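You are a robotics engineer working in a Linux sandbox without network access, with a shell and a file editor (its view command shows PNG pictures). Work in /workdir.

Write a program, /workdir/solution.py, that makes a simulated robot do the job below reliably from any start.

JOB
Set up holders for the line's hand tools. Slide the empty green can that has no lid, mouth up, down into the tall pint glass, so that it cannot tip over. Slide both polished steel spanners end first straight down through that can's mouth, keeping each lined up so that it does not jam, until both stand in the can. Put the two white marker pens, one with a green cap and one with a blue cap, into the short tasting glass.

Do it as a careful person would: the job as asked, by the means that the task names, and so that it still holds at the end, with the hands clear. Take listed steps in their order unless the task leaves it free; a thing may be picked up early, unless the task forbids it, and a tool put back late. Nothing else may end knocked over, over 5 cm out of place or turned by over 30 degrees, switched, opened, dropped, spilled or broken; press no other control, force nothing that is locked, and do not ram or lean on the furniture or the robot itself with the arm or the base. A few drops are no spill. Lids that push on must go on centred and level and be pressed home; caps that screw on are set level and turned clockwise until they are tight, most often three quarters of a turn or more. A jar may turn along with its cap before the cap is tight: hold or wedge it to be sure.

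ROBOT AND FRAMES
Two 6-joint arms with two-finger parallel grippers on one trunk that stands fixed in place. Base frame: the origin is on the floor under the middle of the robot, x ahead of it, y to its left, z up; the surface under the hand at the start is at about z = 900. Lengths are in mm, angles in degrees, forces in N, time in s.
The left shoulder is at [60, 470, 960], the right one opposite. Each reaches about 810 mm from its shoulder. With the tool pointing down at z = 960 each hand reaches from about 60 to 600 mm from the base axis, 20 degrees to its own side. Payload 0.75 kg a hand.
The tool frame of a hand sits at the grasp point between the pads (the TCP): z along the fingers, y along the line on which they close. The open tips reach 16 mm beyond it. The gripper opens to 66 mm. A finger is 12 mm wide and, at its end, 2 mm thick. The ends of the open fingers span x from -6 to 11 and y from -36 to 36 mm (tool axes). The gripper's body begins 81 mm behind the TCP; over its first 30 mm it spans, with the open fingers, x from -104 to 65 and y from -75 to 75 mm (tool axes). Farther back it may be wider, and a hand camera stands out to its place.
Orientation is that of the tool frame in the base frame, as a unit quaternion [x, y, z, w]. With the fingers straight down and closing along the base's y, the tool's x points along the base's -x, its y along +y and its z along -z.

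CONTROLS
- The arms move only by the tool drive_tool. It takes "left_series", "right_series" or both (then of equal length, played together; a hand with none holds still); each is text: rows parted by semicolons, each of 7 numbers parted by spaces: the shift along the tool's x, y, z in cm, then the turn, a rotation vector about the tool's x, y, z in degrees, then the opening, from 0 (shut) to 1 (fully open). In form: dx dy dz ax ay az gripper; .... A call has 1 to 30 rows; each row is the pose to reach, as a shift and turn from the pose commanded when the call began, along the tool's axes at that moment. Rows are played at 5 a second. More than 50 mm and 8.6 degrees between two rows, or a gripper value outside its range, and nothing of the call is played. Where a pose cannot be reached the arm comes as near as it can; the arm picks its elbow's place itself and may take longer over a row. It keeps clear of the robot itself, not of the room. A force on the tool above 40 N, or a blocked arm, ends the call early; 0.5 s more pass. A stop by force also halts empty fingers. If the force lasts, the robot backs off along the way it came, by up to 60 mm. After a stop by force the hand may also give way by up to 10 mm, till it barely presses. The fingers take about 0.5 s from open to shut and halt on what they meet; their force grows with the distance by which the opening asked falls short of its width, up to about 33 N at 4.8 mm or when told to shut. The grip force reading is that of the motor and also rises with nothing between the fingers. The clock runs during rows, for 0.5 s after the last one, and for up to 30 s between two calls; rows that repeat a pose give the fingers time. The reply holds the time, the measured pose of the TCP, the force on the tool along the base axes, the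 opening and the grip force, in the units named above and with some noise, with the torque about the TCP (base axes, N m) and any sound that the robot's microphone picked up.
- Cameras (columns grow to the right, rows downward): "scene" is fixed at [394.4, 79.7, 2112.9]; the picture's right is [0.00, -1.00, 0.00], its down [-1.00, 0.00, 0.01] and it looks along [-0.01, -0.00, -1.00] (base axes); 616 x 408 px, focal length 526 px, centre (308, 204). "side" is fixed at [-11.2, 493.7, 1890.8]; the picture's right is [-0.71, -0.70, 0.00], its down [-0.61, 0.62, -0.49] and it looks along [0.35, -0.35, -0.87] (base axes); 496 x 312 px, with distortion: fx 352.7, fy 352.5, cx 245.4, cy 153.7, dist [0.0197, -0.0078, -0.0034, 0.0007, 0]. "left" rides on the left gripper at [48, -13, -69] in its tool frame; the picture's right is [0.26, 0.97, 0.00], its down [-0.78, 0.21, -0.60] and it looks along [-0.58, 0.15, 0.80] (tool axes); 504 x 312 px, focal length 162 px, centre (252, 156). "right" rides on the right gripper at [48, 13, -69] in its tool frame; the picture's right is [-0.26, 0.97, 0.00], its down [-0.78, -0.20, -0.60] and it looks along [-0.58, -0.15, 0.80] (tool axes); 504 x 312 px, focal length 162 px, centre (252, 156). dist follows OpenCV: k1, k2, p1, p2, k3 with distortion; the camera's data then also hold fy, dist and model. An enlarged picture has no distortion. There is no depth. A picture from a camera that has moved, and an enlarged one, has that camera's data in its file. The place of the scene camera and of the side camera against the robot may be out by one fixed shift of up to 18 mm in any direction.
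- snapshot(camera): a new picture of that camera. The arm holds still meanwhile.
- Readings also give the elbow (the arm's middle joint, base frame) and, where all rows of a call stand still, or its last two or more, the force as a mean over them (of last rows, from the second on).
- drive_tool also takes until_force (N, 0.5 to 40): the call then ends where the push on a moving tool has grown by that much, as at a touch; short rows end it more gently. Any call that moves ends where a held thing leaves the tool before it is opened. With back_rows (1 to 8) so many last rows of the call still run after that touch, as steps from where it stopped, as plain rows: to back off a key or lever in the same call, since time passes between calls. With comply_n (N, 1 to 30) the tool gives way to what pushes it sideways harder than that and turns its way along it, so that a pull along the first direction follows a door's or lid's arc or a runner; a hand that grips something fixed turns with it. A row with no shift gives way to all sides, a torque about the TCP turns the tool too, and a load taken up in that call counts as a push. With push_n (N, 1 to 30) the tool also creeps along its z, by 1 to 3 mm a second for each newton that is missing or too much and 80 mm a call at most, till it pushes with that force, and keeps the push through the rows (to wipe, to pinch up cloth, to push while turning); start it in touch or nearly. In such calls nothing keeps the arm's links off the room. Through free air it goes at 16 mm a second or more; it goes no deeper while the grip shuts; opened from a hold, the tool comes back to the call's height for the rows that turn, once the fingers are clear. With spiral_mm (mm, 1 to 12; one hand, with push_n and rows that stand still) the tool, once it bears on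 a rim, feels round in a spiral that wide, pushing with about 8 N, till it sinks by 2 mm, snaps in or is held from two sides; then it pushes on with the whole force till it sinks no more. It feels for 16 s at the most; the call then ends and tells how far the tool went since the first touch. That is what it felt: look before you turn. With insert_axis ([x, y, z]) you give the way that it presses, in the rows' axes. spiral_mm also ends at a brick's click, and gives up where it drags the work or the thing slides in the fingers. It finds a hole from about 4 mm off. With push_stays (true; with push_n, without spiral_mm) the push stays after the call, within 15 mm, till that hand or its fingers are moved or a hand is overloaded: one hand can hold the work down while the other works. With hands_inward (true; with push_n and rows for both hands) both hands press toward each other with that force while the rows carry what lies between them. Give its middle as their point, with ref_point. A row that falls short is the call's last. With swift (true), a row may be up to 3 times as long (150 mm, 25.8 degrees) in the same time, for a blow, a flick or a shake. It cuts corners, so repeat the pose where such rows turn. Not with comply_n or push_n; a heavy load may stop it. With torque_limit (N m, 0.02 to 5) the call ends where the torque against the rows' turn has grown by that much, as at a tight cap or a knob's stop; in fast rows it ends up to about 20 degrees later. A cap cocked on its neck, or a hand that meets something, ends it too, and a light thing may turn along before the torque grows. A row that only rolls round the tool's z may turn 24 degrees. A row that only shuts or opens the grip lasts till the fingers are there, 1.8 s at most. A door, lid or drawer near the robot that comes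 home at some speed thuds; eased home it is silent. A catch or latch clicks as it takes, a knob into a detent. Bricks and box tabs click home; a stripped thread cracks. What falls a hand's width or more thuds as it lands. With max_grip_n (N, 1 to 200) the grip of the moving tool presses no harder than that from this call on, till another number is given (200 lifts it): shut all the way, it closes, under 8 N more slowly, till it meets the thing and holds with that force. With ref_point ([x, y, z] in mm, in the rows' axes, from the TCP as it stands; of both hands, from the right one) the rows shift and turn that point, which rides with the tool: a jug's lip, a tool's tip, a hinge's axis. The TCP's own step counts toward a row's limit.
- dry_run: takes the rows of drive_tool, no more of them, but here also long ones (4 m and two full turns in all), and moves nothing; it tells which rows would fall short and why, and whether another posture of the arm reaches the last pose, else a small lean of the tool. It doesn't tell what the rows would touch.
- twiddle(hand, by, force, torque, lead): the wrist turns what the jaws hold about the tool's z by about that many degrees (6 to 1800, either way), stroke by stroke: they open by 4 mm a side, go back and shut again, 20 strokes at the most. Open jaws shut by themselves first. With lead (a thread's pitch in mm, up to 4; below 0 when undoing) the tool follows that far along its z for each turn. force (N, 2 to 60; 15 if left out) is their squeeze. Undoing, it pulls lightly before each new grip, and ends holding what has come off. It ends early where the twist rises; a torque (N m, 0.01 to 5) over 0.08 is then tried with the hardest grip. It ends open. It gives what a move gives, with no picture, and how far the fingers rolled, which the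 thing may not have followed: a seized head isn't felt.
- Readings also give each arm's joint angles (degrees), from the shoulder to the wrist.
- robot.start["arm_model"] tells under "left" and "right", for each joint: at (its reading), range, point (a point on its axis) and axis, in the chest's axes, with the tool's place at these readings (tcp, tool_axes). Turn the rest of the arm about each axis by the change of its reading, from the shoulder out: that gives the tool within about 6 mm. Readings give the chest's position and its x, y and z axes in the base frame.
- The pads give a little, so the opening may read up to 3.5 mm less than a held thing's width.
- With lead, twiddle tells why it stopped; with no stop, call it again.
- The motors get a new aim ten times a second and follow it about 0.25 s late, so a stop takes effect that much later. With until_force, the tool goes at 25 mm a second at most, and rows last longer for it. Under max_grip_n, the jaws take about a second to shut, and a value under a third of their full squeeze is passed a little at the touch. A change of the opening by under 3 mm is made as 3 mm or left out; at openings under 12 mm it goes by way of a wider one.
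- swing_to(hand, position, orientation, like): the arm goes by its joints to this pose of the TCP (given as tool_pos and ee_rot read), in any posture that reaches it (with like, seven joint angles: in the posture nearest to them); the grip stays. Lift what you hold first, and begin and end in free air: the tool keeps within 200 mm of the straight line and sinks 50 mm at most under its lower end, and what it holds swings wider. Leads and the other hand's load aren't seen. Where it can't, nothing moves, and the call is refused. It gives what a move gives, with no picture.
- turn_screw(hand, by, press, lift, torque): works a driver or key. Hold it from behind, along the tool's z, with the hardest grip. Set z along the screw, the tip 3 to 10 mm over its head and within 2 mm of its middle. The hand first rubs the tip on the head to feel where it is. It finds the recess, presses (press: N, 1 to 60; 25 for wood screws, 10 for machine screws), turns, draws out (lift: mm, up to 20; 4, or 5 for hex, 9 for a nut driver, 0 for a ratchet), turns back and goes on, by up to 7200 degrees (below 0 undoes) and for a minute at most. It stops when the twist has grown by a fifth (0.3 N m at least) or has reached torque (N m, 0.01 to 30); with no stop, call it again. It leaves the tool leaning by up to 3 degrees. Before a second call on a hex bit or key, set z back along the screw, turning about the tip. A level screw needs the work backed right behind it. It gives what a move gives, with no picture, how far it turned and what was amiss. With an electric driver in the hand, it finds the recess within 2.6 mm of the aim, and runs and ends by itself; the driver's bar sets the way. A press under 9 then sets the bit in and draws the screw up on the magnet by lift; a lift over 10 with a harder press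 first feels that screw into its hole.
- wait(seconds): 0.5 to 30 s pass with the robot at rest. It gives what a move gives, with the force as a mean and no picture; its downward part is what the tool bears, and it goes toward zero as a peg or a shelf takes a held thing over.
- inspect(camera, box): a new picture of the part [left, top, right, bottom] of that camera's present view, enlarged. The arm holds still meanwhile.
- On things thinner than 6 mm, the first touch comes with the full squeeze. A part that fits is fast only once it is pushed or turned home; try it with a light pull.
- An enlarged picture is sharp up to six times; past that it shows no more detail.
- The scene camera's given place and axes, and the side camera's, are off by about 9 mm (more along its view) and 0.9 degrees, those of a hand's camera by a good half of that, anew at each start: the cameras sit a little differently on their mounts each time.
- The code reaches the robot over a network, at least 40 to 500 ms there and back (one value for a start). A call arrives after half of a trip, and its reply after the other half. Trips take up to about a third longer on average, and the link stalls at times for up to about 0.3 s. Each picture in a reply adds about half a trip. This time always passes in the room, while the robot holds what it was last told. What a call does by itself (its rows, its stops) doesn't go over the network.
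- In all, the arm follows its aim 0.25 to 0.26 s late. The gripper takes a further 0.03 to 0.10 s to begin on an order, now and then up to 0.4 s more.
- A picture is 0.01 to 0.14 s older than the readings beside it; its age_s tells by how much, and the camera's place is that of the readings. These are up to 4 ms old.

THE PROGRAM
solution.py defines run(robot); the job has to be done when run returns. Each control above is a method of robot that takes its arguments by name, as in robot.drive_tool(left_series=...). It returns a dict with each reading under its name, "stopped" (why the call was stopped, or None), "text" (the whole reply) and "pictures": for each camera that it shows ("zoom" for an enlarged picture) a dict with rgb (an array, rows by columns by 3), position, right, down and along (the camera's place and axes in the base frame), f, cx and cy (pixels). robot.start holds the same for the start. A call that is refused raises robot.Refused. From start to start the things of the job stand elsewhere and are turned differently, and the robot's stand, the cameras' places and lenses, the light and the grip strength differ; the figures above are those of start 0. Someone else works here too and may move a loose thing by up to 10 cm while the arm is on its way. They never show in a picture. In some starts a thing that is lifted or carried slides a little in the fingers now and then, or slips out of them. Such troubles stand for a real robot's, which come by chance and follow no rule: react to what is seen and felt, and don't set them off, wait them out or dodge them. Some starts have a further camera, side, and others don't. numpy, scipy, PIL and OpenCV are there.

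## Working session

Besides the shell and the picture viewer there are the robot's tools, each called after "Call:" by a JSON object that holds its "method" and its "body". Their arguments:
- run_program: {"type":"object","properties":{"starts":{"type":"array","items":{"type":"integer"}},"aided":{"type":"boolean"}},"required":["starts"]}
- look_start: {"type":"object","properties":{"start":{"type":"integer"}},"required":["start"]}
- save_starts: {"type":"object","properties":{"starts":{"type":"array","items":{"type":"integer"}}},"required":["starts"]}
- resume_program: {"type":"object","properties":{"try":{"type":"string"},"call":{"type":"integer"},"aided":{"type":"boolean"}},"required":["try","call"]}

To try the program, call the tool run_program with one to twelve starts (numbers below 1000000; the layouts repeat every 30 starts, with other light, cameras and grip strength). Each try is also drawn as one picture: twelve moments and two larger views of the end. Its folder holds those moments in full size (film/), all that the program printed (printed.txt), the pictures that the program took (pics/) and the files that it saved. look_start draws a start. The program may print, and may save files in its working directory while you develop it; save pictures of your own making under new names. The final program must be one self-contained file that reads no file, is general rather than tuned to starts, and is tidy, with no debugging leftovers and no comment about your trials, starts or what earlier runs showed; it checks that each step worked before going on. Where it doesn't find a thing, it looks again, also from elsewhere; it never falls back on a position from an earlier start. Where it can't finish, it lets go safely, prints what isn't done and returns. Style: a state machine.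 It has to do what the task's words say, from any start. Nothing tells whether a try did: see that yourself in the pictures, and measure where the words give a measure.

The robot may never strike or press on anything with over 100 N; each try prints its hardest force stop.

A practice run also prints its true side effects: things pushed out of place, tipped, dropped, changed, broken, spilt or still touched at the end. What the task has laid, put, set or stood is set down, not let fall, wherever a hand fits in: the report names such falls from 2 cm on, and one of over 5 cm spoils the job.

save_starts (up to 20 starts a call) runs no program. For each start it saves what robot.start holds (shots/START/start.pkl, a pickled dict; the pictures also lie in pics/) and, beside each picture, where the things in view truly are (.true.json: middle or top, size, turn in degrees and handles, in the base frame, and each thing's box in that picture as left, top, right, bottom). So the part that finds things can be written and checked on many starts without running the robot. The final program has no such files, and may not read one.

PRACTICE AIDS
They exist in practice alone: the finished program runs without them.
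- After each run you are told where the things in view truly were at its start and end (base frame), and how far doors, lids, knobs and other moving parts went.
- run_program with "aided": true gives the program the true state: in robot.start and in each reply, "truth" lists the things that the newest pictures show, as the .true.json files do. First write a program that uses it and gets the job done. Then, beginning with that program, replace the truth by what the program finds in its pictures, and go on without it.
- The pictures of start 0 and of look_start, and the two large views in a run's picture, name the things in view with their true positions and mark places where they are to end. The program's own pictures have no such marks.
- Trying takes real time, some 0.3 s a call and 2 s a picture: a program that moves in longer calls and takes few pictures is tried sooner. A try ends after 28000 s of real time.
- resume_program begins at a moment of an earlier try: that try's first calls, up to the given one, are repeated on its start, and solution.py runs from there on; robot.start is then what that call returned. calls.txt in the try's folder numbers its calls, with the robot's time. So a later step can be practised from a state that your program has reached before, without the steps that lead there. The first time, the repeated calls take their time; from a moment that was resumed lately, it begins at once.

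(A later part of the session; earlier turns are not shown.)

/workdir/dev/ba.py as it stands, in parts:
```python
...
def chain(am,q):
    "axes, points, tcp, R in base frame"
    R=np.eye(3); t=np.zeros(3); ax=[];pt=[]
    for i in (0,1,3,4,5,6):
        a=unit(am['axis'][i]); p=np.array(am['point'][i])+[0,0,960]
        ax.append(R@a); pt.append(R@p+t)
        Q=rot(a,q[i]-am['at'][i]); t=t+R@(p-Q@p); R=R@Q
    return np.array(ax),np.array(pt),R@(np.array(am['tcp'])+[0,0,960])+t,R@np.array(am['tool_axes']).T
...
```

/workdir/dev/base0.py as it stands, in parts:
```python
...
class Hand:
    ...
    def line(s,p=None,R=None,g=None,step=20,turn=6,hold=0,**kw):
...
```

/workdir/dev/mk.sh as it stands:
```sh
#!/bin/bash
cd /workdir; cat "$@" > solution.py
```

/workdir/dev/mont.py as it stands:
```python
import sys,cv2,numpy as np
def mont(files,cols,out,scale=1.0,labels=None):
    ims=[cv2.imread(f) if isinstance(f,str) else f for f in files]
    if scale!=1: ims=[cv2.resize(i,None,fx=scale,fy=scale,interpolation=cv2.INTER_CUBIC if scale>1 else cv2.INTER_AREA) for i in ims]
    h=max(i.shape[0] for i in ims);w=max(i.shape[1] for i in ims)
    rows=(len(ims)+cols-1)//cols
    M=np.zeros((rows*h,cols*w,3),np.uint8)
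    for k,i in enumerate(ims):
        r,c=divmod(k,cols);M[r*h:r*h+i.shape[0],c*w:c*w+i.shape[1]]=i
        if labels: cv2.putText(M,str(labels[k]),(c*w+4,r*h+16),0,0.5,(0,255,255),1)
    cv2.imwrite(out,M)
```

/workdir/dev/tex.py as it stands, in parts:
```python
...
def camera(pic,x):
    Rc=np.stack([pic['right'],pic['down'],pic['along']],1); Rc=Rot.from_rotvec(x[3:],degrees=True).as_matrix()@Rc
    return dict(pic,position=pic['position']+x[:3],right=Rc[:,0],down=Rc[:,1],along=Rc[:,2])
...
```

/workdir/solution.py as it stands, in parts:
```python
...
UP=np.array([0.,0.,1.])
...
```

```bash
cd /workdir
cat > dev/lag.py <<'E'
import sys,pickle,numpy as np
sys.path.insert(0,'/workdir/dev')
from ba import *
for d in sys.argv[1:]:
    s=int(d.split('start')[-1]); am=pickle.load(open(f'shots/{s%30}/start.pkl','rb'))['arm_model']
    log=pickle.load(open(d+'/log.pkl','rb'))
    for hand in('left','right'):
        prev=np.array(am[hand]['at'])[[0,1,3,4,5,6]]; rows=[]
        for e in log[1:]:
            if e['hand']!=hand: continue
            ax,pt,tcp,R=chain(am[hand],e['q'])
            J=np.array([np.r_[np.cross(a,tcp-p)/57.3,a] for a,p in zip(ax,pt)]).T
            dq=np.linalg.solve(J,np.r_[e['cp']-e['p'],Rot.from_matrix(e['cR']@e['R'].T).as_rotvec(degrees=True)])
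            q=e['q'][[0,1,3,4,5,6]]
            masses=[((pt[1]+pt[2])/2,0.8,1),((pt[2]+pt[4])/2,0.75,2),(pt[4]*0.6+tcp*0.4,0.75,5)]
            tau=np.array([sum(m*9.81e-3*np.cross(c-pt[j],-UP)@ax[j] for c,m,l in masses if l>=j) for j in range(6)])
            rows.append((dq,q-prev,tau)); prev=q
            if d==sys.argv[1] and hand=='left': print(dq,np.round(rows[-1][1]),tau[1:5],np.round(tcp-e['p'],1))
        o=''
        for j in range(6):
            m=[r for r in rows if abs(r[1][j])>2]
            A=np.array([[np.sign(r[1][j]),-r[2][j]] for r in m]); y=np.array([r[0][j] for r in m])
            c=np.linalg.lstsq(np.r_[A,[[0,.01]]],np.r_[y,0],rcond=None)[0]; o+=f' | D{c[0]:.2f} s{c[1]:.2f} r{(A@c-y).std():.2f}'
        print(d[-6:],hand[0],o)
E
python3 dev/lag.py runs/005_start0 runs/005_start1 runs/005_start2
```

```text
[ 0.26  0.02 -0.83 -0.13 -0.25  0.24] [ 39.  19. -13.   0.  -5.   0.] [ 4.27  3.22 -0.   -0.01] [-0.3 -0.4  0.4]
[ 0.02 -0.28 -0.44  0.03 -0.09 -0.22] [  0.   0.  -0.  -0.  -0. -60.] [ 4.3   3.22  0.   -0.01] [-0.2 -0.1 -0. ]
[-0.03 -0.36 -0.32  0.09 -0.14 -0.47] [  0.   0.  -0.   0.   0. -60.] [ 4.31  3.22  0.   -0.01] [-0.1 -0.  -0.2]
[ 0.03 -0.39 -0.22 -0.05 -0.03  0.29] [ -0.   0.  -0.   0.  -0. 179.] [ 4.31  3.22 -0.   -0.01] [ 0.1  0.1 -0. ]
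[ 0.09 -0.47 -0.13 -0.19 -0.25  0.45] [ 0.  0.  0.  0.  0. 60.] [ 4.31  3.22 -0.   -0.01] [-0.2  0.1  0. ]
[ 0.01 -0.16 -0.57  0.02  0.12 -0.08] [   0.    6.  -21.   -0.   16. -120.] [ 4.53  2.9   0.   -0.01] [-0.  -0.1  0.2]
[-0.02 -1.73  0.19  0.06 -0.49 -0.04] [  0. -17.  25.  -0. -31.   0.] [3.24 3.32 0.   0.23] [-0.4  0.   0. ]
[-0.24 -0.29 -0.47  0.33 -0.55 -0.43] [-1. 12. -4.  0. -9. -1.] [ 4.57  3.46 -0.    0.24] [-0.6 -0.2  0. ]
[-0.01 -0.36 -0.41 -0.04 -0.09 -0.09] [  -0.    0.   -0.    0.   -1. -150.] [ 4.59  3.47 -0.    0.24] [0.2 0.2 0.2]
[ 0.03 -0.14  0.06  0.18 -0.43  0.02] [  1.   1.   6.  -1. -27.   1.] [4.92 3.7  0.   0.41] [-0.3  0.1  0.3]
[ 0.01 -2.16 -0.56 -0.08 -0.51 -0.23] [  0.  -2.  -6.   0.  -4. -15.] [4.72 3.7  0.   0.49] [-0.1  0.3 -0.2]
[-0.18 -0.09 -0.21  0.54 -0.06 -0.39] [ -5.   2.   1.   8. -15.  -9.] [ 4.98  3.8  -0.04  0.55] [0.1 0.1 0.1]
[ 0.22 -0.11 -0.13 -0.39  0.02  0.8 ] [  5.   0.   5.  -8.  19. 173.] [4.93 3.71 0.   0.41] [ 0.  -0.1  0.1]
[ 0.04 -0.35 -0.43  0.02 -0.23 -0.2 ] [ 14.   6. -13.   0.  32.   0.] [ 5.27  3.43 -0.    0.19] [-0.3  0.1  0. ]
[ 0.08 -0.34 -0.41 -0.16 -0.05 -0.21] [  0.   0.  -0.   0.  -0. -90.] [ 5.28  3.43 -0.    0.19] [ 0.2 -0.1  0.7]
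[ 0.15 -2.09 -0.14 -0.47 -0.05  0.47] [  8.  -1.   6. -20.  -6. 132.] [5.23 3.48 0.19 0.19] [-0.3 -0.3  0.1]
[-0.27 -1.42 -0.8   0.58  0.21 -0.51] [-17.  -0.  -0.  40.   1. -88.] [ 5.21  3.47 -0.2   0.19] [-0.3 -0.2  0.3]
[-0.13 -1.71  0.15 -0.05  0.16  0.02] [-19. -21.  17. -20.  24.  42.] [ 2.94  3.24 -0.   -0.01] [-0.2 -0.2 -0.1]
[ 0.1  -0.13 -0.72  0.1   0.08  0.13] [ 12.  14. -15.  -0.   1.   4.] [ 4.28  3.22  0.   -0.01] [-0.5  0.1  0.2]
start0 l  | D0.17 s0.00 r0.07 | D0.95 s0.25 r0.07 | D0.32 s0.08 r0.14 | D0.30 s1.27 r0.12 | D0.15 s0.49 r0.19 | D0.31 s0.82 r0.20
start0 r  | D0.15 s0.00 r0.07 | D0.80 s0.23 r0.08 | D0.31 s0.10 r0.11 | D0.13 s-0.14 r0.07 | D0.13 s0.62 r0.14 | D0.25 s0.14 r0.16
start1 l  | D0.08 s0.00 r0.06 | D0.91 s0.22 r0.12 | D0.40 s0.11 r0.13 | D0.06 s-0.66 r0.13 | D0.23 s0.24 r0.19 | D0.16 s-0.50 r0.16
start1 r  | D0.07 s0.00 r0.09 | D0.94 s0.22 r0.08 | D0.37 s0.10 r0.18 | D0.11 s1.38 r0.26 | D0.14 s0.53 r0.17 | D0.22 s-0.50 r0.23
start2 l  | D0.12 s0.00 r0.08 | D0.80 s0.21 r0.15 | D0.25 s0.10 r0.20 | D0.26 s0.48 r0.16 | D0.25 s0.26 r0.19 | D0.21 s0.75 r0.21
start2 r  | D0.06 s0.00 r0.08 | D0.82 s0.21 r0.11 | D0.43 s0.11 r0.12 | D0.10 s0.13 r0.06 | D0.28 s0.62 r0.19 | D0.23 s1.96 r0.20
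```

```bash
cd /workdir && python3 -c "
import pickle
for s in range(30):
    d=pickle.load(open(f'shots/{s}/start.pkl','rb'))
    print(s,[(k,p['f'],'dist' in p) for k,p in d['pictures'].items() if k!='scene'], 'dist' in d['pictures']['scene'],end=' ;; ') if s<4 else None
    assert all('dist' not in p for k,p in d['pictures'].items() if k!='side')
"
cat > src/10_geometry.py <<'E'
# ---------------------------------------------------------------- geometry

EX, EY, UP = np.eye(3)
TABLE = 900.0


def unit(v):
    v = np.asarray(v, float)
    return v / np.linalg.norm(v, axis=-1, keepdims=True)


def turn(axis, degrees):
    """Matrix of a turn about a unit axis."""
    x, y, z = axis
    c, s = math.cos(math.radians(degrees)), math.sin(math.radians(degrees))
    k = 1 - c
    return np.array([[c + x * x * k, x * y * k - z * s, x * z * k + y * s],
                     [x * y * k + z * s, c + y * y * k, y * z * k - x * s],
                     [x * z * k - y * s, y * z * k + x * s, c + z * z * k]])


def spin(vector):
    """Matrix of a rotation vector in degrees."""
    angle = math.sqrt(vector[0] ** 2 + vector[1] ** 2 + vector[2] ** 2)
    return turn(np.asarray(vector) / angle, angle) if angle > 1e-9 else np.eye(3)


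def spin_of(matrix):
    return Rotation.from_matrix(matrix).as_rotvec(degrees=True)


def pose(position=(0, 0, 0), axes=None):
    matrix = np.eye(4)
    matrix[:3, 3] = position
    if axes is not None:
        matrix[:3, :3] = axes
    return matrix


def inverse(frame):
    return pose(-frame[:3, :3].T @ frame[:3, 3], frame[:3, :3].T)


def place(frame, points):
    """Points of a frame in the frame's parent."""
    return np.asarray(points, float) @ frame[:3, :3].T + frame[:3, 3]


def shifted(frame, shift):
    return pose(frame[:3, 3] + shift, frame[:3, :3])


def nudge(six):
    """Small pose from a shift and a rotation vector."""
    return pose(six[:3], spin(six[3:]))


def blend(a, b, share):
    """Pose on the straight way from a to b."""
    swivel = spin(spin_of(b[:3, :3] @ a[:3, :3].T) * share)
    return pose(a[:3, 3] + (b[:3, 3] - a[:3, 3]) * share, swivel @ a[:3, :3])


def heading(degrees):
    return np.array([math.cos(math.radians(degrees)), math.sin(math.radians(degrees)), 0.0])


def bearing(v):
    return math.degrees(math.atan2(v[1], v[0]))


def wrap(degrees):
    return (degrees + 180) % 360 - 180


def angle_between(a, b):
    return math.degrees(math.acos(np.clip(unit(a) @ unit(b), -1, 1)))


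def tool_axes(yaw, pitch, roll=0.0):
    """Fingers raised by pitch from straight down toward the heading yaw."""
    return turn(UP, yaw) @ turn(EY, 180 - pitch) @ turn(UP, roll)


class View:
    """A picture with the pose of its camera (axes: right, down, along)."""

    def __init__(self, rgb, frame, f, centre):
        self.rgb, self.frame, self.f, self.centre = rgb, frame, f, np.asarray(centre, float)

    @classmethod
    def of(cls, picture):
        axes = np.column_stack([picture["right"], picture["down"], picture["along"]])
        frame = pose(picture["position"], Rotation.from_matrix(axes).as_matrix())
        return cls(picture["rgb"], frame, picture["f"], (picture["cx"], picture["cy"]))

    @property
    def eye(self):
        return self.frame[:3, 3]

    @property
    def size(self):
        return np.array(self.rgb.shape[1::-1], float)

    def moved(self, frame):
        other = copy.copy(self)
        other.frame = frame
        return other

    def project(self, points):
        local = (np.asarray(points, float) - self.eye) @ self.frame[:3, :3]
        return self.centre + self.f * local[..., :2] / np.maximum(local[..., 2:], 1e-3)

    def rays(self, pixels):
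        flat = (np.asarray(pixels, float) - self.centre) / self.f
        return flat @ self.frame[:3, :2].T + self.frame[:3, 2]

    def on_level(self, pixels, z):
        rays = self.rays(pixels)
        return self.eye + rays * (z - self.eye[2]) / rays[..., 2:]

    def sample(self, image, points):
        """Values of an image of this view where a grid of points shows; 0 outside."""
        pixels = np.clip(self.project(points) - 0.5, -9, 9999).astype(np.float32)
        return cv2.remap(image, pixels[..., 0], pixels[..., 1], cv2.INTER_LINEAR)


def level_grid(low, high, step, z):
    """Points of a level rectangle; rows run along x, columns along y."""
    x, y = np.meshgrid(np.arange(low[0], high[0], step), np.arange(low[1], high[1], step), indexing="ij")
    return np.stack([x, y, np.full_like(x, z)], -1)


E
cat > src/00_head.py <<'E'
"""Sets up tool holders: can into pint glass, spanners into the can, pens into the tasting glass."""

import copy
import itertools
import math

import cv2
import numpy as np
from scipy.optimize import least_squares
from scipy.spatial.transform import Rotation

E
cat > src/20_arm.py <<'E'
# -------------------------------------------------------------------- arms

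class Trouble(Exception):
    """A step did not go as it should."""


JOINTS = [0, 1, 3, 4, 5, 6]                     # readings that belong to the six joints
WRIST_TO_TOOL = turn(EY, 90)
FRICTION = np.array([0.10, 0.85, 0.33, 0.12, 0.18, 0.18])   # degrees that a moving joint trails
GIVE = np.array([0.0, 0.225, 0.10, 0.5, 0.5, 0.0])          # degrees of sag for a N m
ERROR_SPREAD = np.array([2.5] * 6 + [6, 6, 4, 0.3, 0.3, 0.01] + [3] * 3 + [0.4] * 3)


class Arm:
    """One arm. Poses are true poses; joint angles are those that the motors read."""

    def __init__(self, robot, name):
        self.robot, self.name = robot, name
        model = robot.start["arm_model"][name]
        points = np.array(model["point"]) + robot.start["chest position"]
        axes, at = np.array(model["axis"]), np.array(model["at"])
        tcp = np.array(model["tcp"]) + robot.start["chest position"]
        upper, fore = points[3] - points[1], points[5] - points[3]
        self.shoulder = points[1]
        self.side = math.copysign(1, self.shoulder[1])
        self.lengths = [np.linalg.norm(v) for v in (upper, fore, tcp - points[5])]
        self.crank = math.degrees(math.atan2(upper[0], upper[2])) - at[1]
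        self.signs = np.sign([axes[0, 2], 1, 1, axes[4] @ fore, 1, axes[6] @ (tcp - points[5])])
        self.limits = np.array(model["range"])[JOINTS]
        self.errors = np.zeros(len(ERROR_SPREAD))   # joint offsets, shoulder mount, camera mount
        self.read(robot.start)
        self.command = self.read_pose(self.q)
        self.direction, self.bias = np.zeros(6), np.zeros(6)
        self.grip, self.load = 1.0, 0.0
        self.lens = View.of(robot.start["pictures"][name])
        self.camera = inverse(self.command) @ self.lens.frame

    # kinematics

    def links(self, q):
        """Elbow, wrist and tool pose of the ideal arm."""
        a = q * self.signs
        waist = turn(UP, a[0])
        elbow = self.shoulder + waist @ turn(EY, a[1] + self.crank)[:, 2] * self.lengths[0]
        fore = waist @ turn(EY, a[1] + a[2] - 90)
        wrist = elbow + fore[:, 0] * self.lengths[1]
        axes = fore @ turn(EX, a[3]) @ turn(EY, a[4]) @ turn(EX, a[5]) @ WRIST_TO_TOOL
        return elbow, wrist, pose(wrist + axes[:, 2] * self.lengths[2], axes)

    def read_pose(self, q):
        return self.links(q)[2]

    def mount(self, errors):
        return pose(self.shoulder) @ nudge(errors[6:12]) @ pose(-self.shoulder)

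    def pose_at(self, q, errors=None):
        errors = self.errors if errors is None else errors
        return self.mount(errors) @ self.read_pose(q + errors[:6])

    def camera_frame(self, q, read_frame, errors=None):
        """True pose of the hand's camera, from the pose that came with its picture."""
        errors = self.errors if errors is None else errors
        return self.pose_at(q, errors) @ inverse(self.read_pose(q)) @ read_frame @ nudge(errors[12:])

    def postures(self, goal, margin=3.0):
        """The joint angles that reach a pose, elbow up: one set for each way to hold the wrist."""
        goal = inverse(self.mount(self.errors)) @ goal
        upper, fore, hand = self.lengths
        w = goal[:3, 3] - goal[:3, 2] * hand - self.shoulder
        reach = np.linalg.norm(w)
        if not 150 < reach < upper + fore - 5:
            return []
        lean = math.degrees(math.atan2(math.hypot(w[0], w[1]), w[2])
                            - math.acos((upper ** 2 + reach ** 2 - fore ** 2) / (2 * upper * reach)))
        bend = math.degrees(math.acos((reach ** 2 - upper ** 2 - fore ** 2) / (2 * upper * fore)))
        m = (turn(UP, bearing(w)) @ turn(EY, lean + bend - 90)).T @ goal[:3, :3] @ WRIST_TO_TOOL.T
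        pitch = math.degrees(math.acos(max(-1.0, min(1.0, m[0, 0]))))
        found = []
        for s in (1, -1):
            angles = [bearing(w), lean - self.crank, bend + self.crank,
                      math.degrees(math.atan2(s * m[1, 0], -s * m[2, 0])), s * pitch,
                      math.degrees(math.atan2(s * m[0, 1], s * m[0, 2]))]
            q = np.array(angles) * self.signs - self.errors[:6]
            if np.all(q > self.limits[:, 0] + margin) and np.all(q < self.limits[:, 1] - margin):
                found.append(q)
        return found

    def posture_near(self, goal, near, margin=1.5):
        """The posture for a pose that follows on from a neighbouring one, or None."""
        close = [q for q in self.postures(goal, margin) if np.abs(q - near).max() < 60]
        return close[0] if close else None

    def straight(self, q, goal, step=15.0, turn_step=4.0):
        """Postures along the straight way from a posture to a pose, or None."""
        begin = self.pose_at(q)
        count = max(1, math.ceil(np.linalg.norm(goal[:3, 3] - begin[:3, 3]) / step),
                    math.ceil(np.linalg.norm(spin_of(goal[:3, :3] @ begin[:3, :3].T)) / turn_step))
        path = []
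        for i in range(count):
            q = self.posture_near(blend(begin, goal, (i + 1) / count), q)
            if q is None:
                return None
            path.append(q)
        return path

    def sag(self, q):
        """Degrees by which gravity holds each joint off its command."""
        elbow, wrist, tool = self.links(q)
        a = q * self.signs
        fore = turn(UP, a[0]) @ turn(EY, a[1] + a[2] - 90)
        hinges = {1: (self.shoulder, fore[:, 1]), 2: (elbow, fore[:, 1]),
                  3: (wrist, fore[:, 0] * self.signs[3]), 4: (wrist, fore @ turn(EX, a[3])[:, 1])}
        masses = [((self.shoulder + elbow) / 2, 0.8, 1), ((elbow + wrist) / 2, 0.75, 2),
                  (0.6 * wrist + 0.4 * tool[:3, 3], 0.75, 4), (tool[:3, 3], self.load, 4)]
        torque = np.zeros(6)
        for j, (point, axis) in hinges.items():
            lever = sum(mass * (centre - point) for centre, mass, last in masses if last >= j)
            torque[j] = 0.00981 * (lever[0] * axis[1] - lever[1] * axis[0])
        return GIVE * torque

    # readings and moves

    def read(self, reply):
        self.q = np.array(reply[self.name + "_joint angles"])[JOINTS]
        self.opening = reply[self.name + "_opening"]
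        self.force = np.array(reply[self.name + "_ft_force"])
        self.stopped = reply["stopped"]
        miss = np.array(reply[self.name + "_tool_pos"]) - self.read_pose(self.q)[:3, 3]
        self.pose = shifted(self.pose_at(self.q), miss)

    def wait(self, seconds=0.5):
        self.read(self.robot.wait(seconds=seconds))

    def aim(self, q, direction):
        """The pose to command so that the soft joints come to q, moving in that direction."""
        q = q - self.sag(q) + FRICTION * direction + self.bias
        return self.read_pose(np.clip(q, self.limits[:, 0] + 0.5, self.limits[:, 1] - 0.5))

    def check_stop(self):
        if self.stopped:
            self.goal = self.q.copy()
            self.direction = np.zeros(6)
            self.command = self.read_pose(self.q)
            raise Trouble(f"the {self.name} arm was stopped: {self.stopped}")

    def play(self, aims, **options):
        """Drives through poses of the ideal arm, in as many rows and calls as it takes."""
        rows, last = [], self.command
        for aim in aims:
            way = inverse(last) @ aim
            count = max(1, math.ceil(np.linalg.norm(way[:3, 3]) / 45),
                        math.ceil(np.linalg.norm(spin_of(way[:3, :3])) / 8))
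            rows += [blend(last, aim, (i + 1) / count) for i in range(count)]
            last = aim
        for first in range(0, len(rows), 30):
            steps = [inverse(self.command) @ row for row in rows[first:first + 30]]
            series = ";".join(" ".join(f"{x:.4f}" for x in (*(step[:3, 3] / 10), *spin_of(step[:3, :3]), self.grip))
                              for step in steps)
            self.read(self.robot.drive_tool(**{self.name + "_series": series}, **options))
            self.check_stop()
            self.command = self.command @ steps[-1]

    def follow(self, path):
        """Goes through closely spaced postures, leading each joint by its friction."""
        aims, last = [], self.q
        for q in path:
            moving = np.abs(q - last) > 0.03
            self.direction = np.where(moving, np.sign(q - last), 0.0)
            aims.append(self.aim(q, self.direction))
            last = q
        self.goal = last
        self.play(aims + aims[-1:])

    def swing(self, q):
        """Goes to a posture by the joints."""
        self.bias = np.zeros(6)
        self.direction = np.where(np.abs(q - self.q) > 0.5, np.sign(q - self.q), 0.0)
        aim = self.aim(q, self.direction)
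        try:
            reply = self.robot.swing_to(hand=self.name, position=aim[:3, 3].tolist(),
                                        orientation=Rotation.from_matrix(aim[:3, :3]).as_quat().tolist(),
                                        like=np.insert(q, 2, 0).tolist())
        except self.robot.Refused as refusal:
            raise Trouble(f"the {self.name} arm cannot swing there: {refusal}") from None
        self.read(reply)
        self.check_stop()
        self.command, self.goal = aim, q

    def rest(self):
        """Takes the lead off the joints, so that they do not creep on."""
        self.direction = np.zeros(6)
        self.play([self.aim(self.goal, self.direction)])

    def miss(self):
        return self.pose_at(self.goal)[:3, 3] - self.pose[:3, 3]

    def settle(self, within=1.0, tries=5):
        """Corrects until the tool is that near its goal; tells whether it is."""
        for _ in range(tries):
            gap = self.goal - self.q
            if np.linalg.norm(self.miss()) < within and np.abs(gap).max() < 0.6:
                return True
            off = np.abs(gap) > np.array([0.06, 0.06, 0.08, 0.2, 0.15, 0.3])
            same = off & (np.sign(gap) == self.direction)
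            self.bias = np.clip(self.bias + np.where(same, gap, 0.5 * gap * off), -1.5, 1.5)
            self.direction = np.where(off, np.sign(gap), 0.0)
            self.play([self.aim(self.goal, 0.8 * self.direction)] * 2)
        return np.linalg.norm(self.miss()) < within

    def glide(self, goal, step=15.0):
        """Moves the tool straight to a pose, by step mm in a row."""
        path = self.straight(self.goal, goal, step, step / 3)
        if path is None:
            raise Trouble(f"the {self.name} arm cannot go straight on from here")
        self.follow(path)

    def set_grip(self, width, force=200):
        """Opens to a width in mm, or shuts with that force when the width is 0."""
        self.grip = min(width / 66, 1.0)
        self.play([self.command] * (7 if width == 0 else 3), max_grip_n=force)


E
cat > src/30_cameras.py <<'E'
# ------------------------------------------------- cameras and calibration

WORK_LOW, WORK_HIGH = np.array([200.0, -490.0]), np.array([820.0, 520.0])
SCENE_SPREAD = np.array([7, 7, 10, 0.7, 0.7, 0.7])
GRAIN_GRID = level_grid(WORK_LOW, WORK_HIGH, 1.5, TABLE)


def grain_map(view):
    """The speckle of the bench seen from above, evened out in contrast, and where it is usable."""
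    detail = view.f / abs(view.eye[2] - TABLE) * 1.5
    rgb = cv2.GaussianBlur(view.rgb, (0, 0), max(0.3, 0.35 * detail))
    rgb = view.sample(rgb, GRAIN_GRID).astype(np.float32)
    grey = rgb @ np.float32([0.5, 0.35, 0.15])
    usable = ((grey > 80) & (rgb[..., 2] > rgb[..., 0] - 12)).astype(np.uint8)
    usable = cv2.erode(usable, np.ones((5, 5), np.uint8)).astype(np.float32)

    def mean(image, sigma):
        return cv2.GaussianBlur(image * usable, (0, 0), sigma) / (cv2.GaussianBlur(usable, (0, 0), sigma) + 1e-3)

    grain = (mean(grey, 1.0) - mean(grey, 4.0)) * usable
    return np.clip(grain / np.sqrt(mean(grain ** 2, 7.0) + 1.0), -2.5, 2.5), usable


def peak_offset(before, at, after):
    curve = before - 2 * at + after
    return 0.5 * (before - after) / curve if curve < 0 else 0.0


def match_grain(reference, view, reach, half=20):
    """Patches of bench in a view: their pixels, and where they lie in the reference map.

    The speckle turns from light to dark near glare, so either sign of the correlation counts."""
    grain, usable = grain_map(view)
    padded = cv2.copyMakeBorder(reference, reach, reach, reach, reach, cv2.BORDER_CONSTANT, value=0)
    side = 2 * half + 1
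    energy = cv2.boxFilter(padded ** 2, -1, (side, side), normalize=False) + 0.1 * side ** 2
    seen, known = [], []
    for i, j in itertools.product(range(half, grain.shape[0] - half, half), range(half, grain.shape[1] - half, half)):
        window = np.s_[i - half:i + half + 1, j - half:j + half + 1]
        patch = grain[window]
        if usable[window].mean() < 0.75 or patch.std() < 0.35:
            continue
        fit = cv2.matchTemplate(padded[i - half:i + half + 1 + 2 * reach, j - half:j + half + 1 + 2 * reach],
                                patch, cv2.TM_CCORR)
        fit = np.abs(fit) / np.sqrt((patch ** 2).sum() * energy[i:i + 2 * reach + 1, j:j + 2 * reach + 1])
        u, v = np.unravel_index(fit.argmax(), fit.shape)
        if fit[u, v] > 0.35 and min(u, v) > 0 and max(u, v) < 2 * reach:
            shift = [u - reach + peak_offset(*fit[u - 1:u + 2, v]), v - reach + peak_offset(*fit[u, v - 1:v + 2]), 0]
            seen.append(GRAIN_GRID[i, j])
            known.append(GRAIN_GRID[i, j] + 1.5 * np.array(shift))
    return view.project(np.reshape(seen, (-1, 3))), np.reshape(known, (-1, 3))


def register(reference, view, reaches):
    """Lays a hand's picture on the reference map; gives the pixels and bench points that agree."""
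    weight = np.diag([0.05] * 3 + [0.12] * 3)
    chance = np.random.default_rng(0)
    error = np.zeros(6)
    for reach in reaches:
        pixels, points = match_grain(reference, view.moved(view.frame @ nudge(error)), reach)
        if len(points) < 12:
            return pixels[:0], points[:0]

        def misfit(x):
            return (view.moved(view.frame @ nudge(x)).on_level(pixels, TABLE) - points)[:, :2]

        if reach > 10:
            now = misfit(error)
            slope = np.stack([(misfit(error + d) - now) / 0.01 for d in np.eye(6) * 0.01], -1)
            picks = [chance.choice(len(points), 3, replace=False) for _ in range(300)]
            steps = [np.linalg.lstsq(np.vstack([*slope[k], weight]), -np.append(now[k], weight @ error), rcond=None)[0]
                     for k in picks]
            error = error + max(steps, key=lambda s: np.maximum(0, 36 - ((now + slope @ s) ** 2).sum(1)).sum())
        error = least_squares(lambda x: np.append(misfit(x), weight @ x), error, loss="cauchy", f_scale=1.5).x
    agree = np.linalg.norm(misfit(error), axis=1) < 3
    if agree.sum() < max(12, 0.6 * len(agree)):
        agree[:] = False
    return pixels[agree], points[agree]


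class Cameras:
    """Takes pictures, and gives them the true poses of their cameras once it is calibrated."""

    def __init__(self, robot, arms):
        self.robot, self.arms = robot, arms
        self.lens = View.of(robot.start["pictures"]["scene"])
        self.errors = np.zeros(6)
        self.reference = self.reference_view = None
        self.sightings = []

    def scene_frame(self, errors=None):
        return self.lens.frame @ nudge(self.errors if errors is None else errors)

    def enlarge(self, camera, box):
        """A picture of a part of a camera's view. Enlarged pictures are free of distortion."""
        return View.of(self.robot.inspect(camera=camera, box=[round(float(x)) for x in box])["pictures"]["zoom"])

    @staticmethod
    def box_around(lens, points, most):
        pixels = lens.project(points)
        low, high = np.clip(pixels.min(0), 0, lens.size), np.clip(pixels.max(0), 0, lens.size)
        half = lens.size / 2 * np.clip(((high - low) / lens.size).max(), 1 / most, 1)
        middle = np.clip((low + high) / 2, half, lens.size - half)
        return np.append(middle - half, middle + half)

    def scene_of(self, points):
        """The overhead picture of some points, as large as they allow."""
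        frame = self.scene_frame()
        return self.enlarge("scene", self.box_around(self.lens.moved(frame), points, 5)).moved(frame)

    def overview(self, times=3):
        """The work area from above, put together from enlarged tiles."""
        lens = self.lens.moved(self.scene_frame())
        width, height = (lens.size * times).astype(int)
        canvas = np.zeros((height, width, 3), np.uint8)
        wanted = lens.project(level_grid(WORK_LOW, WORK_HIGH, 20.0, TABLE + 60).reshape(-1, 3))
        tile = lens.size / times
        for corner in itertools.product(range(times), repeat=2):
            low = tile * corner
            if np.all((wanted > low) & (wanted < low + tile), axis=1).any():
                part = self.enlarge("scene", [*np.floor(low), *np.ceil(low + tile)])
                scale = lens.f * times / part.f
                shift = lens.centre * times - 0.5 - (part.centre - 0.5) * scale
                cv2.warpAffine(part.rgb, np.column_stack([np.eye(2) * scale, shift]), (width, height), dst=canvas,
                               flags=cv2.INTER_CUBIC, borderMode=cv2.BORDER_TRANSPARENT)
        return View(canvas, lens.frame, lens.f * times, lens.centre * times)

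    def hand_raw(self, arm, points=None, most=3.0):
        lens = arm.lens.moved(arm.pose @ arm.camera @ nudge(arm.errors[12:]))
        box = [0, 0, *lens.size] if points is None else self.box_around(lens, points, most)
        return self.enlarge(arm.name, box)

    def hand_of(self, arm, points=None, most=3.0):
        """A picture of a hand's camera: of some points, or its whole view."""
        view = self.hand_raw(arm, points, most)
        return view.moved(arm.camera_frame(arm.q, view.frame))

    def set_reference(self, overview):
        self.reference_view, self.reference = overview, grain_map(overview)[0]

    def sight(self, arm, reaches=(36, 7, 3)):
        """Notes how a hand's camera sees the bench from where it is; tells whether it could."""
        raw = self.hand_raw(arm)
        guess = self.reference_view.frame @ inverse(self.scene_frame()) @ arm.camera_frame(arm.q, raw.frame)
        pixels, points = register(self.reference, raw.moved(guess), reaches)
        if len(points):
            self.sightings.append((arm, arm.q, raw, pixels, self.reference_view.project(points)))
        return len(points) > 0

    def calibrate(self):
        """Fits the errors of joints and camera mounts to all sightings; gives each one's misfit in px."""
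        spread = np.concatenate([SCENE_SPREAD] + [ERROR_SPREAD] * len(self.arms))

        def part(x, arm):
            return x[6:].reshape(len(self.arms), -1)[self.arms.index(arm)]

        def misfits(x):
            scene = self.reference_view.moved(self.scene_frame(x[:6]))
            return [raw.moved(arm.camera_frame(q, raw.frame, part(x, arm))).project(scene.on_level(overhead, TABLE))
                    - pixels for arm, q, raw, pixels, overhead in self.sightings]

        begin = np.concatenate([self.errors] + [arm.errors for arm in self.arms])
        x = least_squares(lambda x: np.append(np.concatenate(misfits(x)), x / spread), begin,
                          x_scale=spread, loss="soft_l1", f_scale=0.7, max_nfev=15).x
        self.errors = x[:6]
        for arm in self.arms:
            arm.errors = part(x, arm)
            arm.pose = arm.pose_at(arm.q)
        return np.array([np.median(np.linalg.norm(m, axis=1)) for m in misfits(x)])


E
cat > exp/e3.py <<'E'
import pickle,time
CAL=[((330,300,1130),-25,5,0),((330,200,1130),-45,20,75),((300,60,1130),-35,25,-70),((520,60,1170),-42,45,150),((560,250,1230),-5,60,-140),((480,280,1130),-45,25,0),((400,130,1130),-75,35,10),((380,330,1130),-20,0,-125)]
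def run(robot):
    np.set_printoptions(precision=2,suppress=True,linewidth=200)
    arms=[Arm(robot,'left'),Arm(robot,'right')]; C=Cameras(robot,arms)
    t=time.time(); ov=C.overview(); C.set_reference(ov); print('overview',time.time()-t)
    for a in arms:
        home=a.q.copy(); s=a.side; o=''
        for p,yaw,pitch,roll in CAL:
            q=a.postures(pose([p[0],p[1]*s,p[2]],tool_axes(yaw*s,pitch,roll*s)))
            a.swing(min(q,key=lambda q:abs(q-a.q).max())); m0=a.miss(); a.rest(); m1=a.miss()
            ok=C.sight(a); o+=f' {len(C.sightings[-1][3]) if ok else 0}({np.linalg.norm(m0):.1f},{np.linalg.norm(m1):.1f})'
        a.swing(home); print(a.name,o,round(time.time()-t))
    print(C.calibrate(),round(time.time()-t))
    pickle.dump(dict(ov=ov.moved(C.scene_frame()).__dict__,truth=robot.start['truth'],err=[C.errors]+[a.errors for a in arms],
        hands=[(a.name,q,raw.moved(a.camera_frame(q,raw.frame)).__dict__) for a,q,raw,_,_ in C.sightings]),open('log.pkl','wb'))
E
python3 - <<'E'
import pickle,sys
src=''.join(open('/workdir/src/'+f).read() for f in ['00_head.py','10_geometry.py','20_arm.py','30_cameras.py'])+open('/workdir/exp/e3.py').read()
exec(src)
np.set_printoptions(precision=2,suppress=True,linewidth=200)
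class Rb: start=pickle.load(open('/workdir/shots/0/start.pkl','rb'))
log=pickle.load(open('/workdir/runs/005_start0/log.pkl','rb'))
for n in('left','right'):
    a=Arm(Rb,n); print(a.lengths,a.crank,a.signs,a.camera[:3,3])
    E=[e for e in log[1:] if e['hand']==n]
    print(np.array([np.r_[a.read_pose(e['q'][JOINTS])[:3,3]-e['p'],spin_of(a.read_pose(e['q'][JOINTS])[:3,:3]@e['R'].T)] for e in E]).std(0))
    print(max(min(abs(q-e['q'][JOINTS]).max() for q in a.postures(pose(e['p'],e['R']))) for e in E), a.sag(a.q))
    s=a.side
    for p,yaw,pitch,roll in CAL: print(a.postures(pose([p[0],p[1]*s,p[2]],tool_axes(yaw*s,pitch,roll*s)))) if n=='left' else 0
E
dev/mk.sh src/[0-3]*.py exp/e3.py
```

```text
0 [('right', 162.0, False), ('left', 162.0, False), ('side', 352.7, True)] False ;; 1 [('right', 162.0, False), ('left', 162.0, False), ('side', 353.7, True)] False ;; 2 [('right', 162.0, False), ('left', 162.0, False), ('side', 414.1, True)] False ;; 3 [('right', 162.0, False), ('left', 162.0, False), ('side', 282.1, True)] False ;; [np.float64(305.8239035785136), np.float64(300.03734767525185), np.float64(199.70573351809412)] 11.226135511725987 [-1.  1.  1. -1.  1. -1.] [ 47.84 -13.22 -69.65]
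[0.26 0.15 0.2  0.05 0.07 0.06]Traceback (most recent call last):
  File "<stdin>", line 11, in <module>
  File "<stdin>", line 11, in <genexpr>
ValueError: min() iterable argument is empty
```

```bash
cd /workdir && ls src exp dev && cat > dev/load.py <<'E'
import pickle,sys,glob,os
def load(g,pat='[0-3]*.py',extra=()):
    for f in sorted(glob.glob('/workdir/src/'+pat))+list(extra): exec(compile(open(f).read(),f,'exec'),g)
    g['np'].set_printoptions(precision=2,suppress=True,linewidth=200)
class Rb:
    class Refused(Exception): pass
    def __init__(s,k): s.start=pickle.load(open(f'/workdir/shots/{k%30}/start.pkl','rb'))
E
python3 - <<'E'
import sys; sys.path.insert(0,'/workdir/dev')
from load import *
load(globals(),extra=['/workdir/exp/e3.py'])
log=pickle.load(open('/workdir/runs/005_start0/log.pkl','rb'))
for n in('left','right'):
    a=Arm(Rb(0),n)
    E=[e for e in log[1:] if e['hand']==n]
    print(np.array([min([abs(q-e['q'][JOINTS]).max() for q in a.postures(pose(e['p'],e['R']))]+[999]) for e in E]), a.sag(a.q))
    print([e['q'] for e in E if not a.postures(pose(e['p'],e['R']))])
    s=a.side
    for p,yaw,pitch,roll in CAL: print(a.postures(pose([p[0],p[1]*s,p[2]],tool_axes(yaw*s,pitch,roll*s)))) if n=='left' else 0
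E
```

```text
dev:
ba.py
base0.py
fitbox.py
lag.py
mk.sh
mont.py
ortho.py
ov.py
summ.py
tex.py

exp:
e1.py
e2.py
e3.py

src:
00_head.py
10_geometry.py
20_arm.py
30_cameras.py
[  0.09   0.07   0.07   0.07   0.11   0.09   0.09   0.2    0.07   0.17   0.22 999.     0.09   0.2    0.09   0.05   0.1    0.08   0.12] [ 0.    0.53  0.31 -0.   -0.    0.  ]
[array([  34.6,    0.7,    0. ,   78.2,    7.7,   31.8, -173.2])]
[array([32.65, -9.65, 87.44, -0.67, 97.25,  7.53])]
[array([ 45.04,  -7.84,  87.75,  -0.01,  80.09, -74.96])]
[array([ 64.74,   9.24,  68.31, -12.27,  80.62,  99.4 ]), array([ 64.74,   9.24,  68.31, 167.73, -80.62, -80.6 ])]
[array([  41.65,   29.59,   36.85,    0.27,   68.57, -150.34])]
[array([ 32.05,   7.31,  67.2 , 150.21, -52.42,  -6.43])]
[array([ 19.91,   5.64,  73.11,  10.54,  78.55, -25.11]), array([  19.91,    5.64,   73.11, -169.46,  -78.55,  154.89])]
[array([ 36.49,   5.61,  76.52,  22.25,  70.58, -50.84]), array([  36.49,    5.61,   76.52, -157.75,  -70.58,  129.16])]
[array([ 23.66,  -0.43,  77.04,   0.  , 103.39, 128.66])]
[  0.14   0.1    0.12   0.14   0.06   0.07   0.11   0.04   0.19   0.12   0.19 180.12   0.08   0.12   0.06   0.11   0.09   0.1    0.07] [ 0.    0.53  0.31 -0.   -0.    0.  ]
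[]
```

```bash
cd /workdir
dev/mk.sh src/[0-3]*.py exp/e3.py
```

```text
(no output)
```

Call:
{"method": "run_program", "body": {"starts": [0,6], "aided": true}}

```text
start 0: the program ran to its end; ended at 92 s after 59 calls; force stops 0; side effects: none; picture: runs/006_start0/film.png
truly, at the start (base frame, mm): open can middle [479.0, 148.0, 977.0], turned 120.0 degrees; sample glass middle [623.0, 344.0, 975.0], turned -19.0 degrees; spanner middle [457.0, 340.0, 904.0], turned 178.0 degrees; rail spanner middle [274.0, 404.0, 904.0], turned -85.0 degrees; marker pen middle [322.0, -22.0, 909.0], turned 46.0 degrees; tasting glass middle [536.0, -100.0, 946.0], turned -37.0 degrees; marker pen middle [318.0, -191.0, 909.0], turned -79.0 degrees; can tab middle [535.0, -619.0, 1054.0], turned to -0.0 degrees (shut 0.0, open 85.0); pilsner can middle [524.0, -620.0, 978.0], turned -85.0 degrees; green start button middle [600.0, -443.0, 967.0], slid to -0.0 (shut 0.0, open 5.0); red stop button middle [600.0, -517.0, 967.0], slid to -0.0 (shut 0.0, open 5.0); dark ale can middle [612.0, -661.0, 1023.0], turned 28.0 degrees; dark ale can middle [524.0, -740.0, 978.0], turned -50.0 degrees; emergency stop middle [665.0, -524.0, 985.0], slid to 0.0 (shut 0.0, open 7.0); speed dial middle [663.0, -446.0, 971.0], turned to 0.0 degrees (shut -60.0, open 60.0); dark ale can middle [612.0, -728.0, 1023.0], turned -3.0 degrees
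truly, at the end (base frame, mm): open can middle [479.0, 148.0, 977.0], turned 120.0 degrees; sample glass middle [623.0, 344.0, 975.0], turned -19.0 degrees; spanner middle [457.0, 340.0, 904.0], turned 178.0 degrees; rail spanner middle [274.0, 404.0, 904.0], turned -85.0 degrees; marker pen middle [322.0, -22.0, 909.0], turned 46.0 degrees; tasting glass middle [536.0, -100.0, 946.0], turned -37.0 degrees; marker pen middle [318.0, -191.0, 909.0], turned -79.0 degrees; can tab middle [535.0, -619.0, 1054.0], turned to -0.0 degrees (shut 0.0, open 85.0); pilsner can middle [524.0, -620.0, 978.0], turned -85.0 degrees; green start button middle [600.0, -443.0, 967.0], slid to -0.0 (shut 0.0, open 5.0); red stop button middle [600.0, -517.0, 967.0], slid to -0.0 (shut 0.0, open 5.0); dark ale can middle [612.0, -661.0, 1023.0], turned 28.0 degrees; dark ale can middle [524.0, -740.0, 978.0], turned -50.0 degrees; emergency stop middle [665.0, -524.0, 985.0], slid to 0.0 (shut 0.0, open 7.0); speed dial middle [663.0, -446.0, 971.0], turned to 0.0 degrees (shut -60.0, open 60.0); dark ale can middle [612.0, -728.0, 1023.0], turned -3.0 degrees
truly, parts that move: can tab turns from 0 (shut) to 85 (open) degrees: -0 at the start, -0 to -0 on the way, -0 at the end; green start button slides from 0 (shut) to 5 (open) mm: -0 at the start, -0 to -0 on the way, -0 at the end; red stop button slides from 0 (shut) to 5 (open) mm: -0 at the start, -0 to -0 on the way, -0 at the end; emergency stop slides from 0 (shut) to 7 (open) mm: 0 at the start, 0 to 0 on the way, 0 at the end; speed dial turns from -60 (shut) to 60 (open) degrees: 0 at the start, 0 to 0 on the way, 0 at the end
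overview 7.03728723526001
left  58(1.8,1.1) 131(1.3,1.1) 135(1.2,1.7) 134(3.9,6.3) 64(3.0,3.1) 121(1.9,2.8) 109(2.4,2.6) 26(1.1,1.1) 46
right  120(1.9,1.3) 140(2.8,2.3) 136(0.7,1.4) 105(4.4,1.3) 56(0.9,0.9) 90(0.5,0.3) 112(5.2,5.0) 52(0.5,0.4) 84
[0.33 0.21 0.15 0.18 0.23 0.22 0.19 0.54 0.09 0.15 0.15 0.16 0.22 0.19 0.18 0.21] 85

start 6: the program ran to its end; ended at 90 s after 58 calls; force stops 0; side effects: none; picture: runs/006_start6/film.png
truly, at the start (base frame, mm): open can middle [379.0, -17.0, 977.0], turned 164.0 degrees; sample glass middle [585.0, 281.0, 975.0], turned 145.0 degrees; spanner middle [416.0, 324.0, 904.0], turned 85.0 degrees; rail spanner middle [327.0, 146.0, 904.0], turned -89.0 degrees; marker pen middle [422.0, -225.0, 909.0], turned -108.0 degrees; tasting glass middle [501.0, -90.0, 946.0], turned -172.0 degrees; marker pen middle [305.0, -197.0, 909.0], turned -108.0 degrees; can tab middle [535.0, -619.0, 1054.0], turned to -0.0 degrees (shut 0.0, open 85.0); pilsner can middle [524.0, -620.0, 978.0], turned -85.0 degrees; can tab middle [520.0, -730.0, 1054.0], turned to -0.0 degrees (shut 0.0, open 85.0); green start button middle [600.0, -443.0, 967.0], slid to -0.0 (shut 0.0, open 5.0); red stop button middle [600.0, -517.0, 967.0], slid to -0.0 (shut 0.0, open 5.0); can tab middle [608.0, -652.0, 1099.0], turned to -0.0 degrees (shut 0.0, open 85.0); dark ale can middle [612.0, -661.0, 1023.0], turned 28.0 degrees; dark ale can middle [524.0, -740.0, 978.0], turned -50.0 degrees; emergency stop middle [665.0, -524.0, 985.0], slid to 0.0 (shut 0.0, open 7.0)
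truly, at the end (base frame, mm): open can middle [379.0, -17.0, 977.0], turned 164.0 degrees; sample glass middle [585.0, 281.0, 975.0], turned 145.0 degrees; spanner middle [416.0, 324.0, 904.0], turned 85.0 degrees; rail spanner middle [327.0, 146.0, 904.0], turned -89.0 degrees; marker pen middle [422.0, -225.0, 909.0], turned -108.0 degrees; tasting glass middle [501.0, -90.0, 946.0], turned -172.0 degrees; marker pen middle [305.0, -197.0, 909.0], turned -108.0 degrees; can tab middle [535.0, -619.0, 1054.0], turned to -0.0 degrees (shut 0.0, open 85.0); pilsner can middle [524.0, -620.0, 978.0], turned -85.0 degrees; can tab middle [520.0, -730.0, 1054.0], turned to -0.0 degrees (shut 0.0, open 85.0); green start button middle [600.0, -443.0, 967.0], slid to -0.0 (shut 0.0, open 5.0); red stop button middle [600.0, -517.0, 967.0], slid to -0.0 (shut 0.0, open 5.0); can tab middle [608.0, -652.0, 1099.0], turned to -0.0 degrees (shut 0.0, open 85.0); dark ale can middle [612.0, -661.0, 1023.0], turned 28.0 degrees; dark ale can middle [524.0, -740.0, 978.0], turned -50.0 degrees; emergency stop middle [665.0, -524.0, 985.0], slid to 0.0 (shut 0.0, open 7.0)
truly, parts that move: can tab turns from 0 (shut) to 85 (open) degrees: -0 at the start, -0 to -0 on the way, -0 at the end; can tab turns from 0 (shut) to 85 (open) degrees: -0 at the start, -0 to -0 on the way, -0 at the end; green start button slides from 0 (shut) to 5 (open) mm: -0 at the start, -0 to -0 on the way, -0 at the end; red stop button slides from 0 (shut) to 5 (open) mm: -0 at the start, -0 to -0 on the way, -0 at the end; can tab turns from 0 (shut) to 85 (open) degrees: -0 at the start, -0 to -0 on the way, -0 at the end; emergency stop slides from 0 (shut) to 7 (open) mm: 0 at the start, 0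 to 0 on the way, 0 at the end; can tab turns from 0 (shut) to 85 (open) degrees: -0 at the start, -0 to -0 on the way, -0 at the end; speed dial turns from -60 (shut) to 60 (open) degrees: 0 at the start, 0 to 0 on the way, 0 at the end
overview 6.088085651397705
left  57(1.0,1.0) 118(1.8,1.2) 94(1.6,1.2) 96(4.8,6.2) 75(1.1,1.0) 69(0.5,0.7) 89(1.8,0.7) 18(0.5,0.9) 44
right  122(1.8,1.3) 68(1.6,2.1) 115(0.7,0.7) 68(3.9,6.6) 66(1.1,1.7) 52(1.1,0.7) 64(3.4,2.5) 46(0.9,0.6) 81
[0.22 0.22 0.13 0.16 0.14 0.28 0.19 0.28 0.14 0.32 0.2  0.28 0.22 0.18 0.29 0.19] 82
```

```bash
cd /workdir && cat >> dev/load.py <<'E'
def mkview(g,d):
    v=g['View'].__new__(g['View']); v.__dict__.update(d); return v
E
python3 - <<'E'
import sys,json; sys.path.insert(0,'/workdir/dev')
from load import *
from mont import mont
load(globals())
L=pickle.load(open('/workdir/runs/006_start0/log.pkl','rb')); ov=mkview(globals(),L['ov'])
print(L['err'])
def pic(n):
    p=json.load(open(f'/workdir/runs/003_start0/pics/{n}.json')); p['rgb']=cv2.imread(f'/workdir/runs/003_start0/pics/{n}.png')[...,::-1].copy(); return View.of(p).moved(ov.frame)
ims=[]
for v,c,yaw,z in((ov,(457,340),178,905),(pic('004_zoom'),(274,404),-85,905),(pic('006_zoom'),(318,-191),-79,909)):
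    u,w=np.meshgrid(np.arange(-100,100,1/8),np.arange(-28,28,1/8))
    P=np.array([*c,z])+u[...,None]*heading(yaw)+w[...,None]*heading(yaw-90)
    im=v.sample(v.rgb,P)[...,::-1].copy()
    for x in range(-100,100,10): cv2.line(im,((x+100)*8,0),((x+100)*8,14),(0,0,255),1); cv2.putText(im,str(x),((x+100)*8+2,26),0,0.4,(0,0,255))
    for y in range(-25,28,5): cv2.line(im,(0,(y+28)*8),(14,(y+28)*8),(0,0,255),1); cv2.putText(im,str(y),(16,(y+28)*8+4),0,0.4,(0,0,255))
    ims.append(im)
mont(ims,1,'/workdir/view/a.png')
E
```

```text
[array([ 0.03, -2.81, 16.32, -0.01,  1.3 , -0.37]), array([-0.36,  0.16,  0.06,  1.27, -0.15,  0.83,  0.79, -1.06,  0.48, -0.12, -0.11,  0.  ,  0.18, -1.94,  0.33, -0.06, -0.11, -0.1 ]), array([ 1.36,  0.2 , -0.01, -4.31, -1.39, -1.63, -3.17,  1.18,  1.42, -0.31, -0.14,  0.  ,  6.78,  0.58, -1.85,  0.39,  0.11,  0.01])]
```

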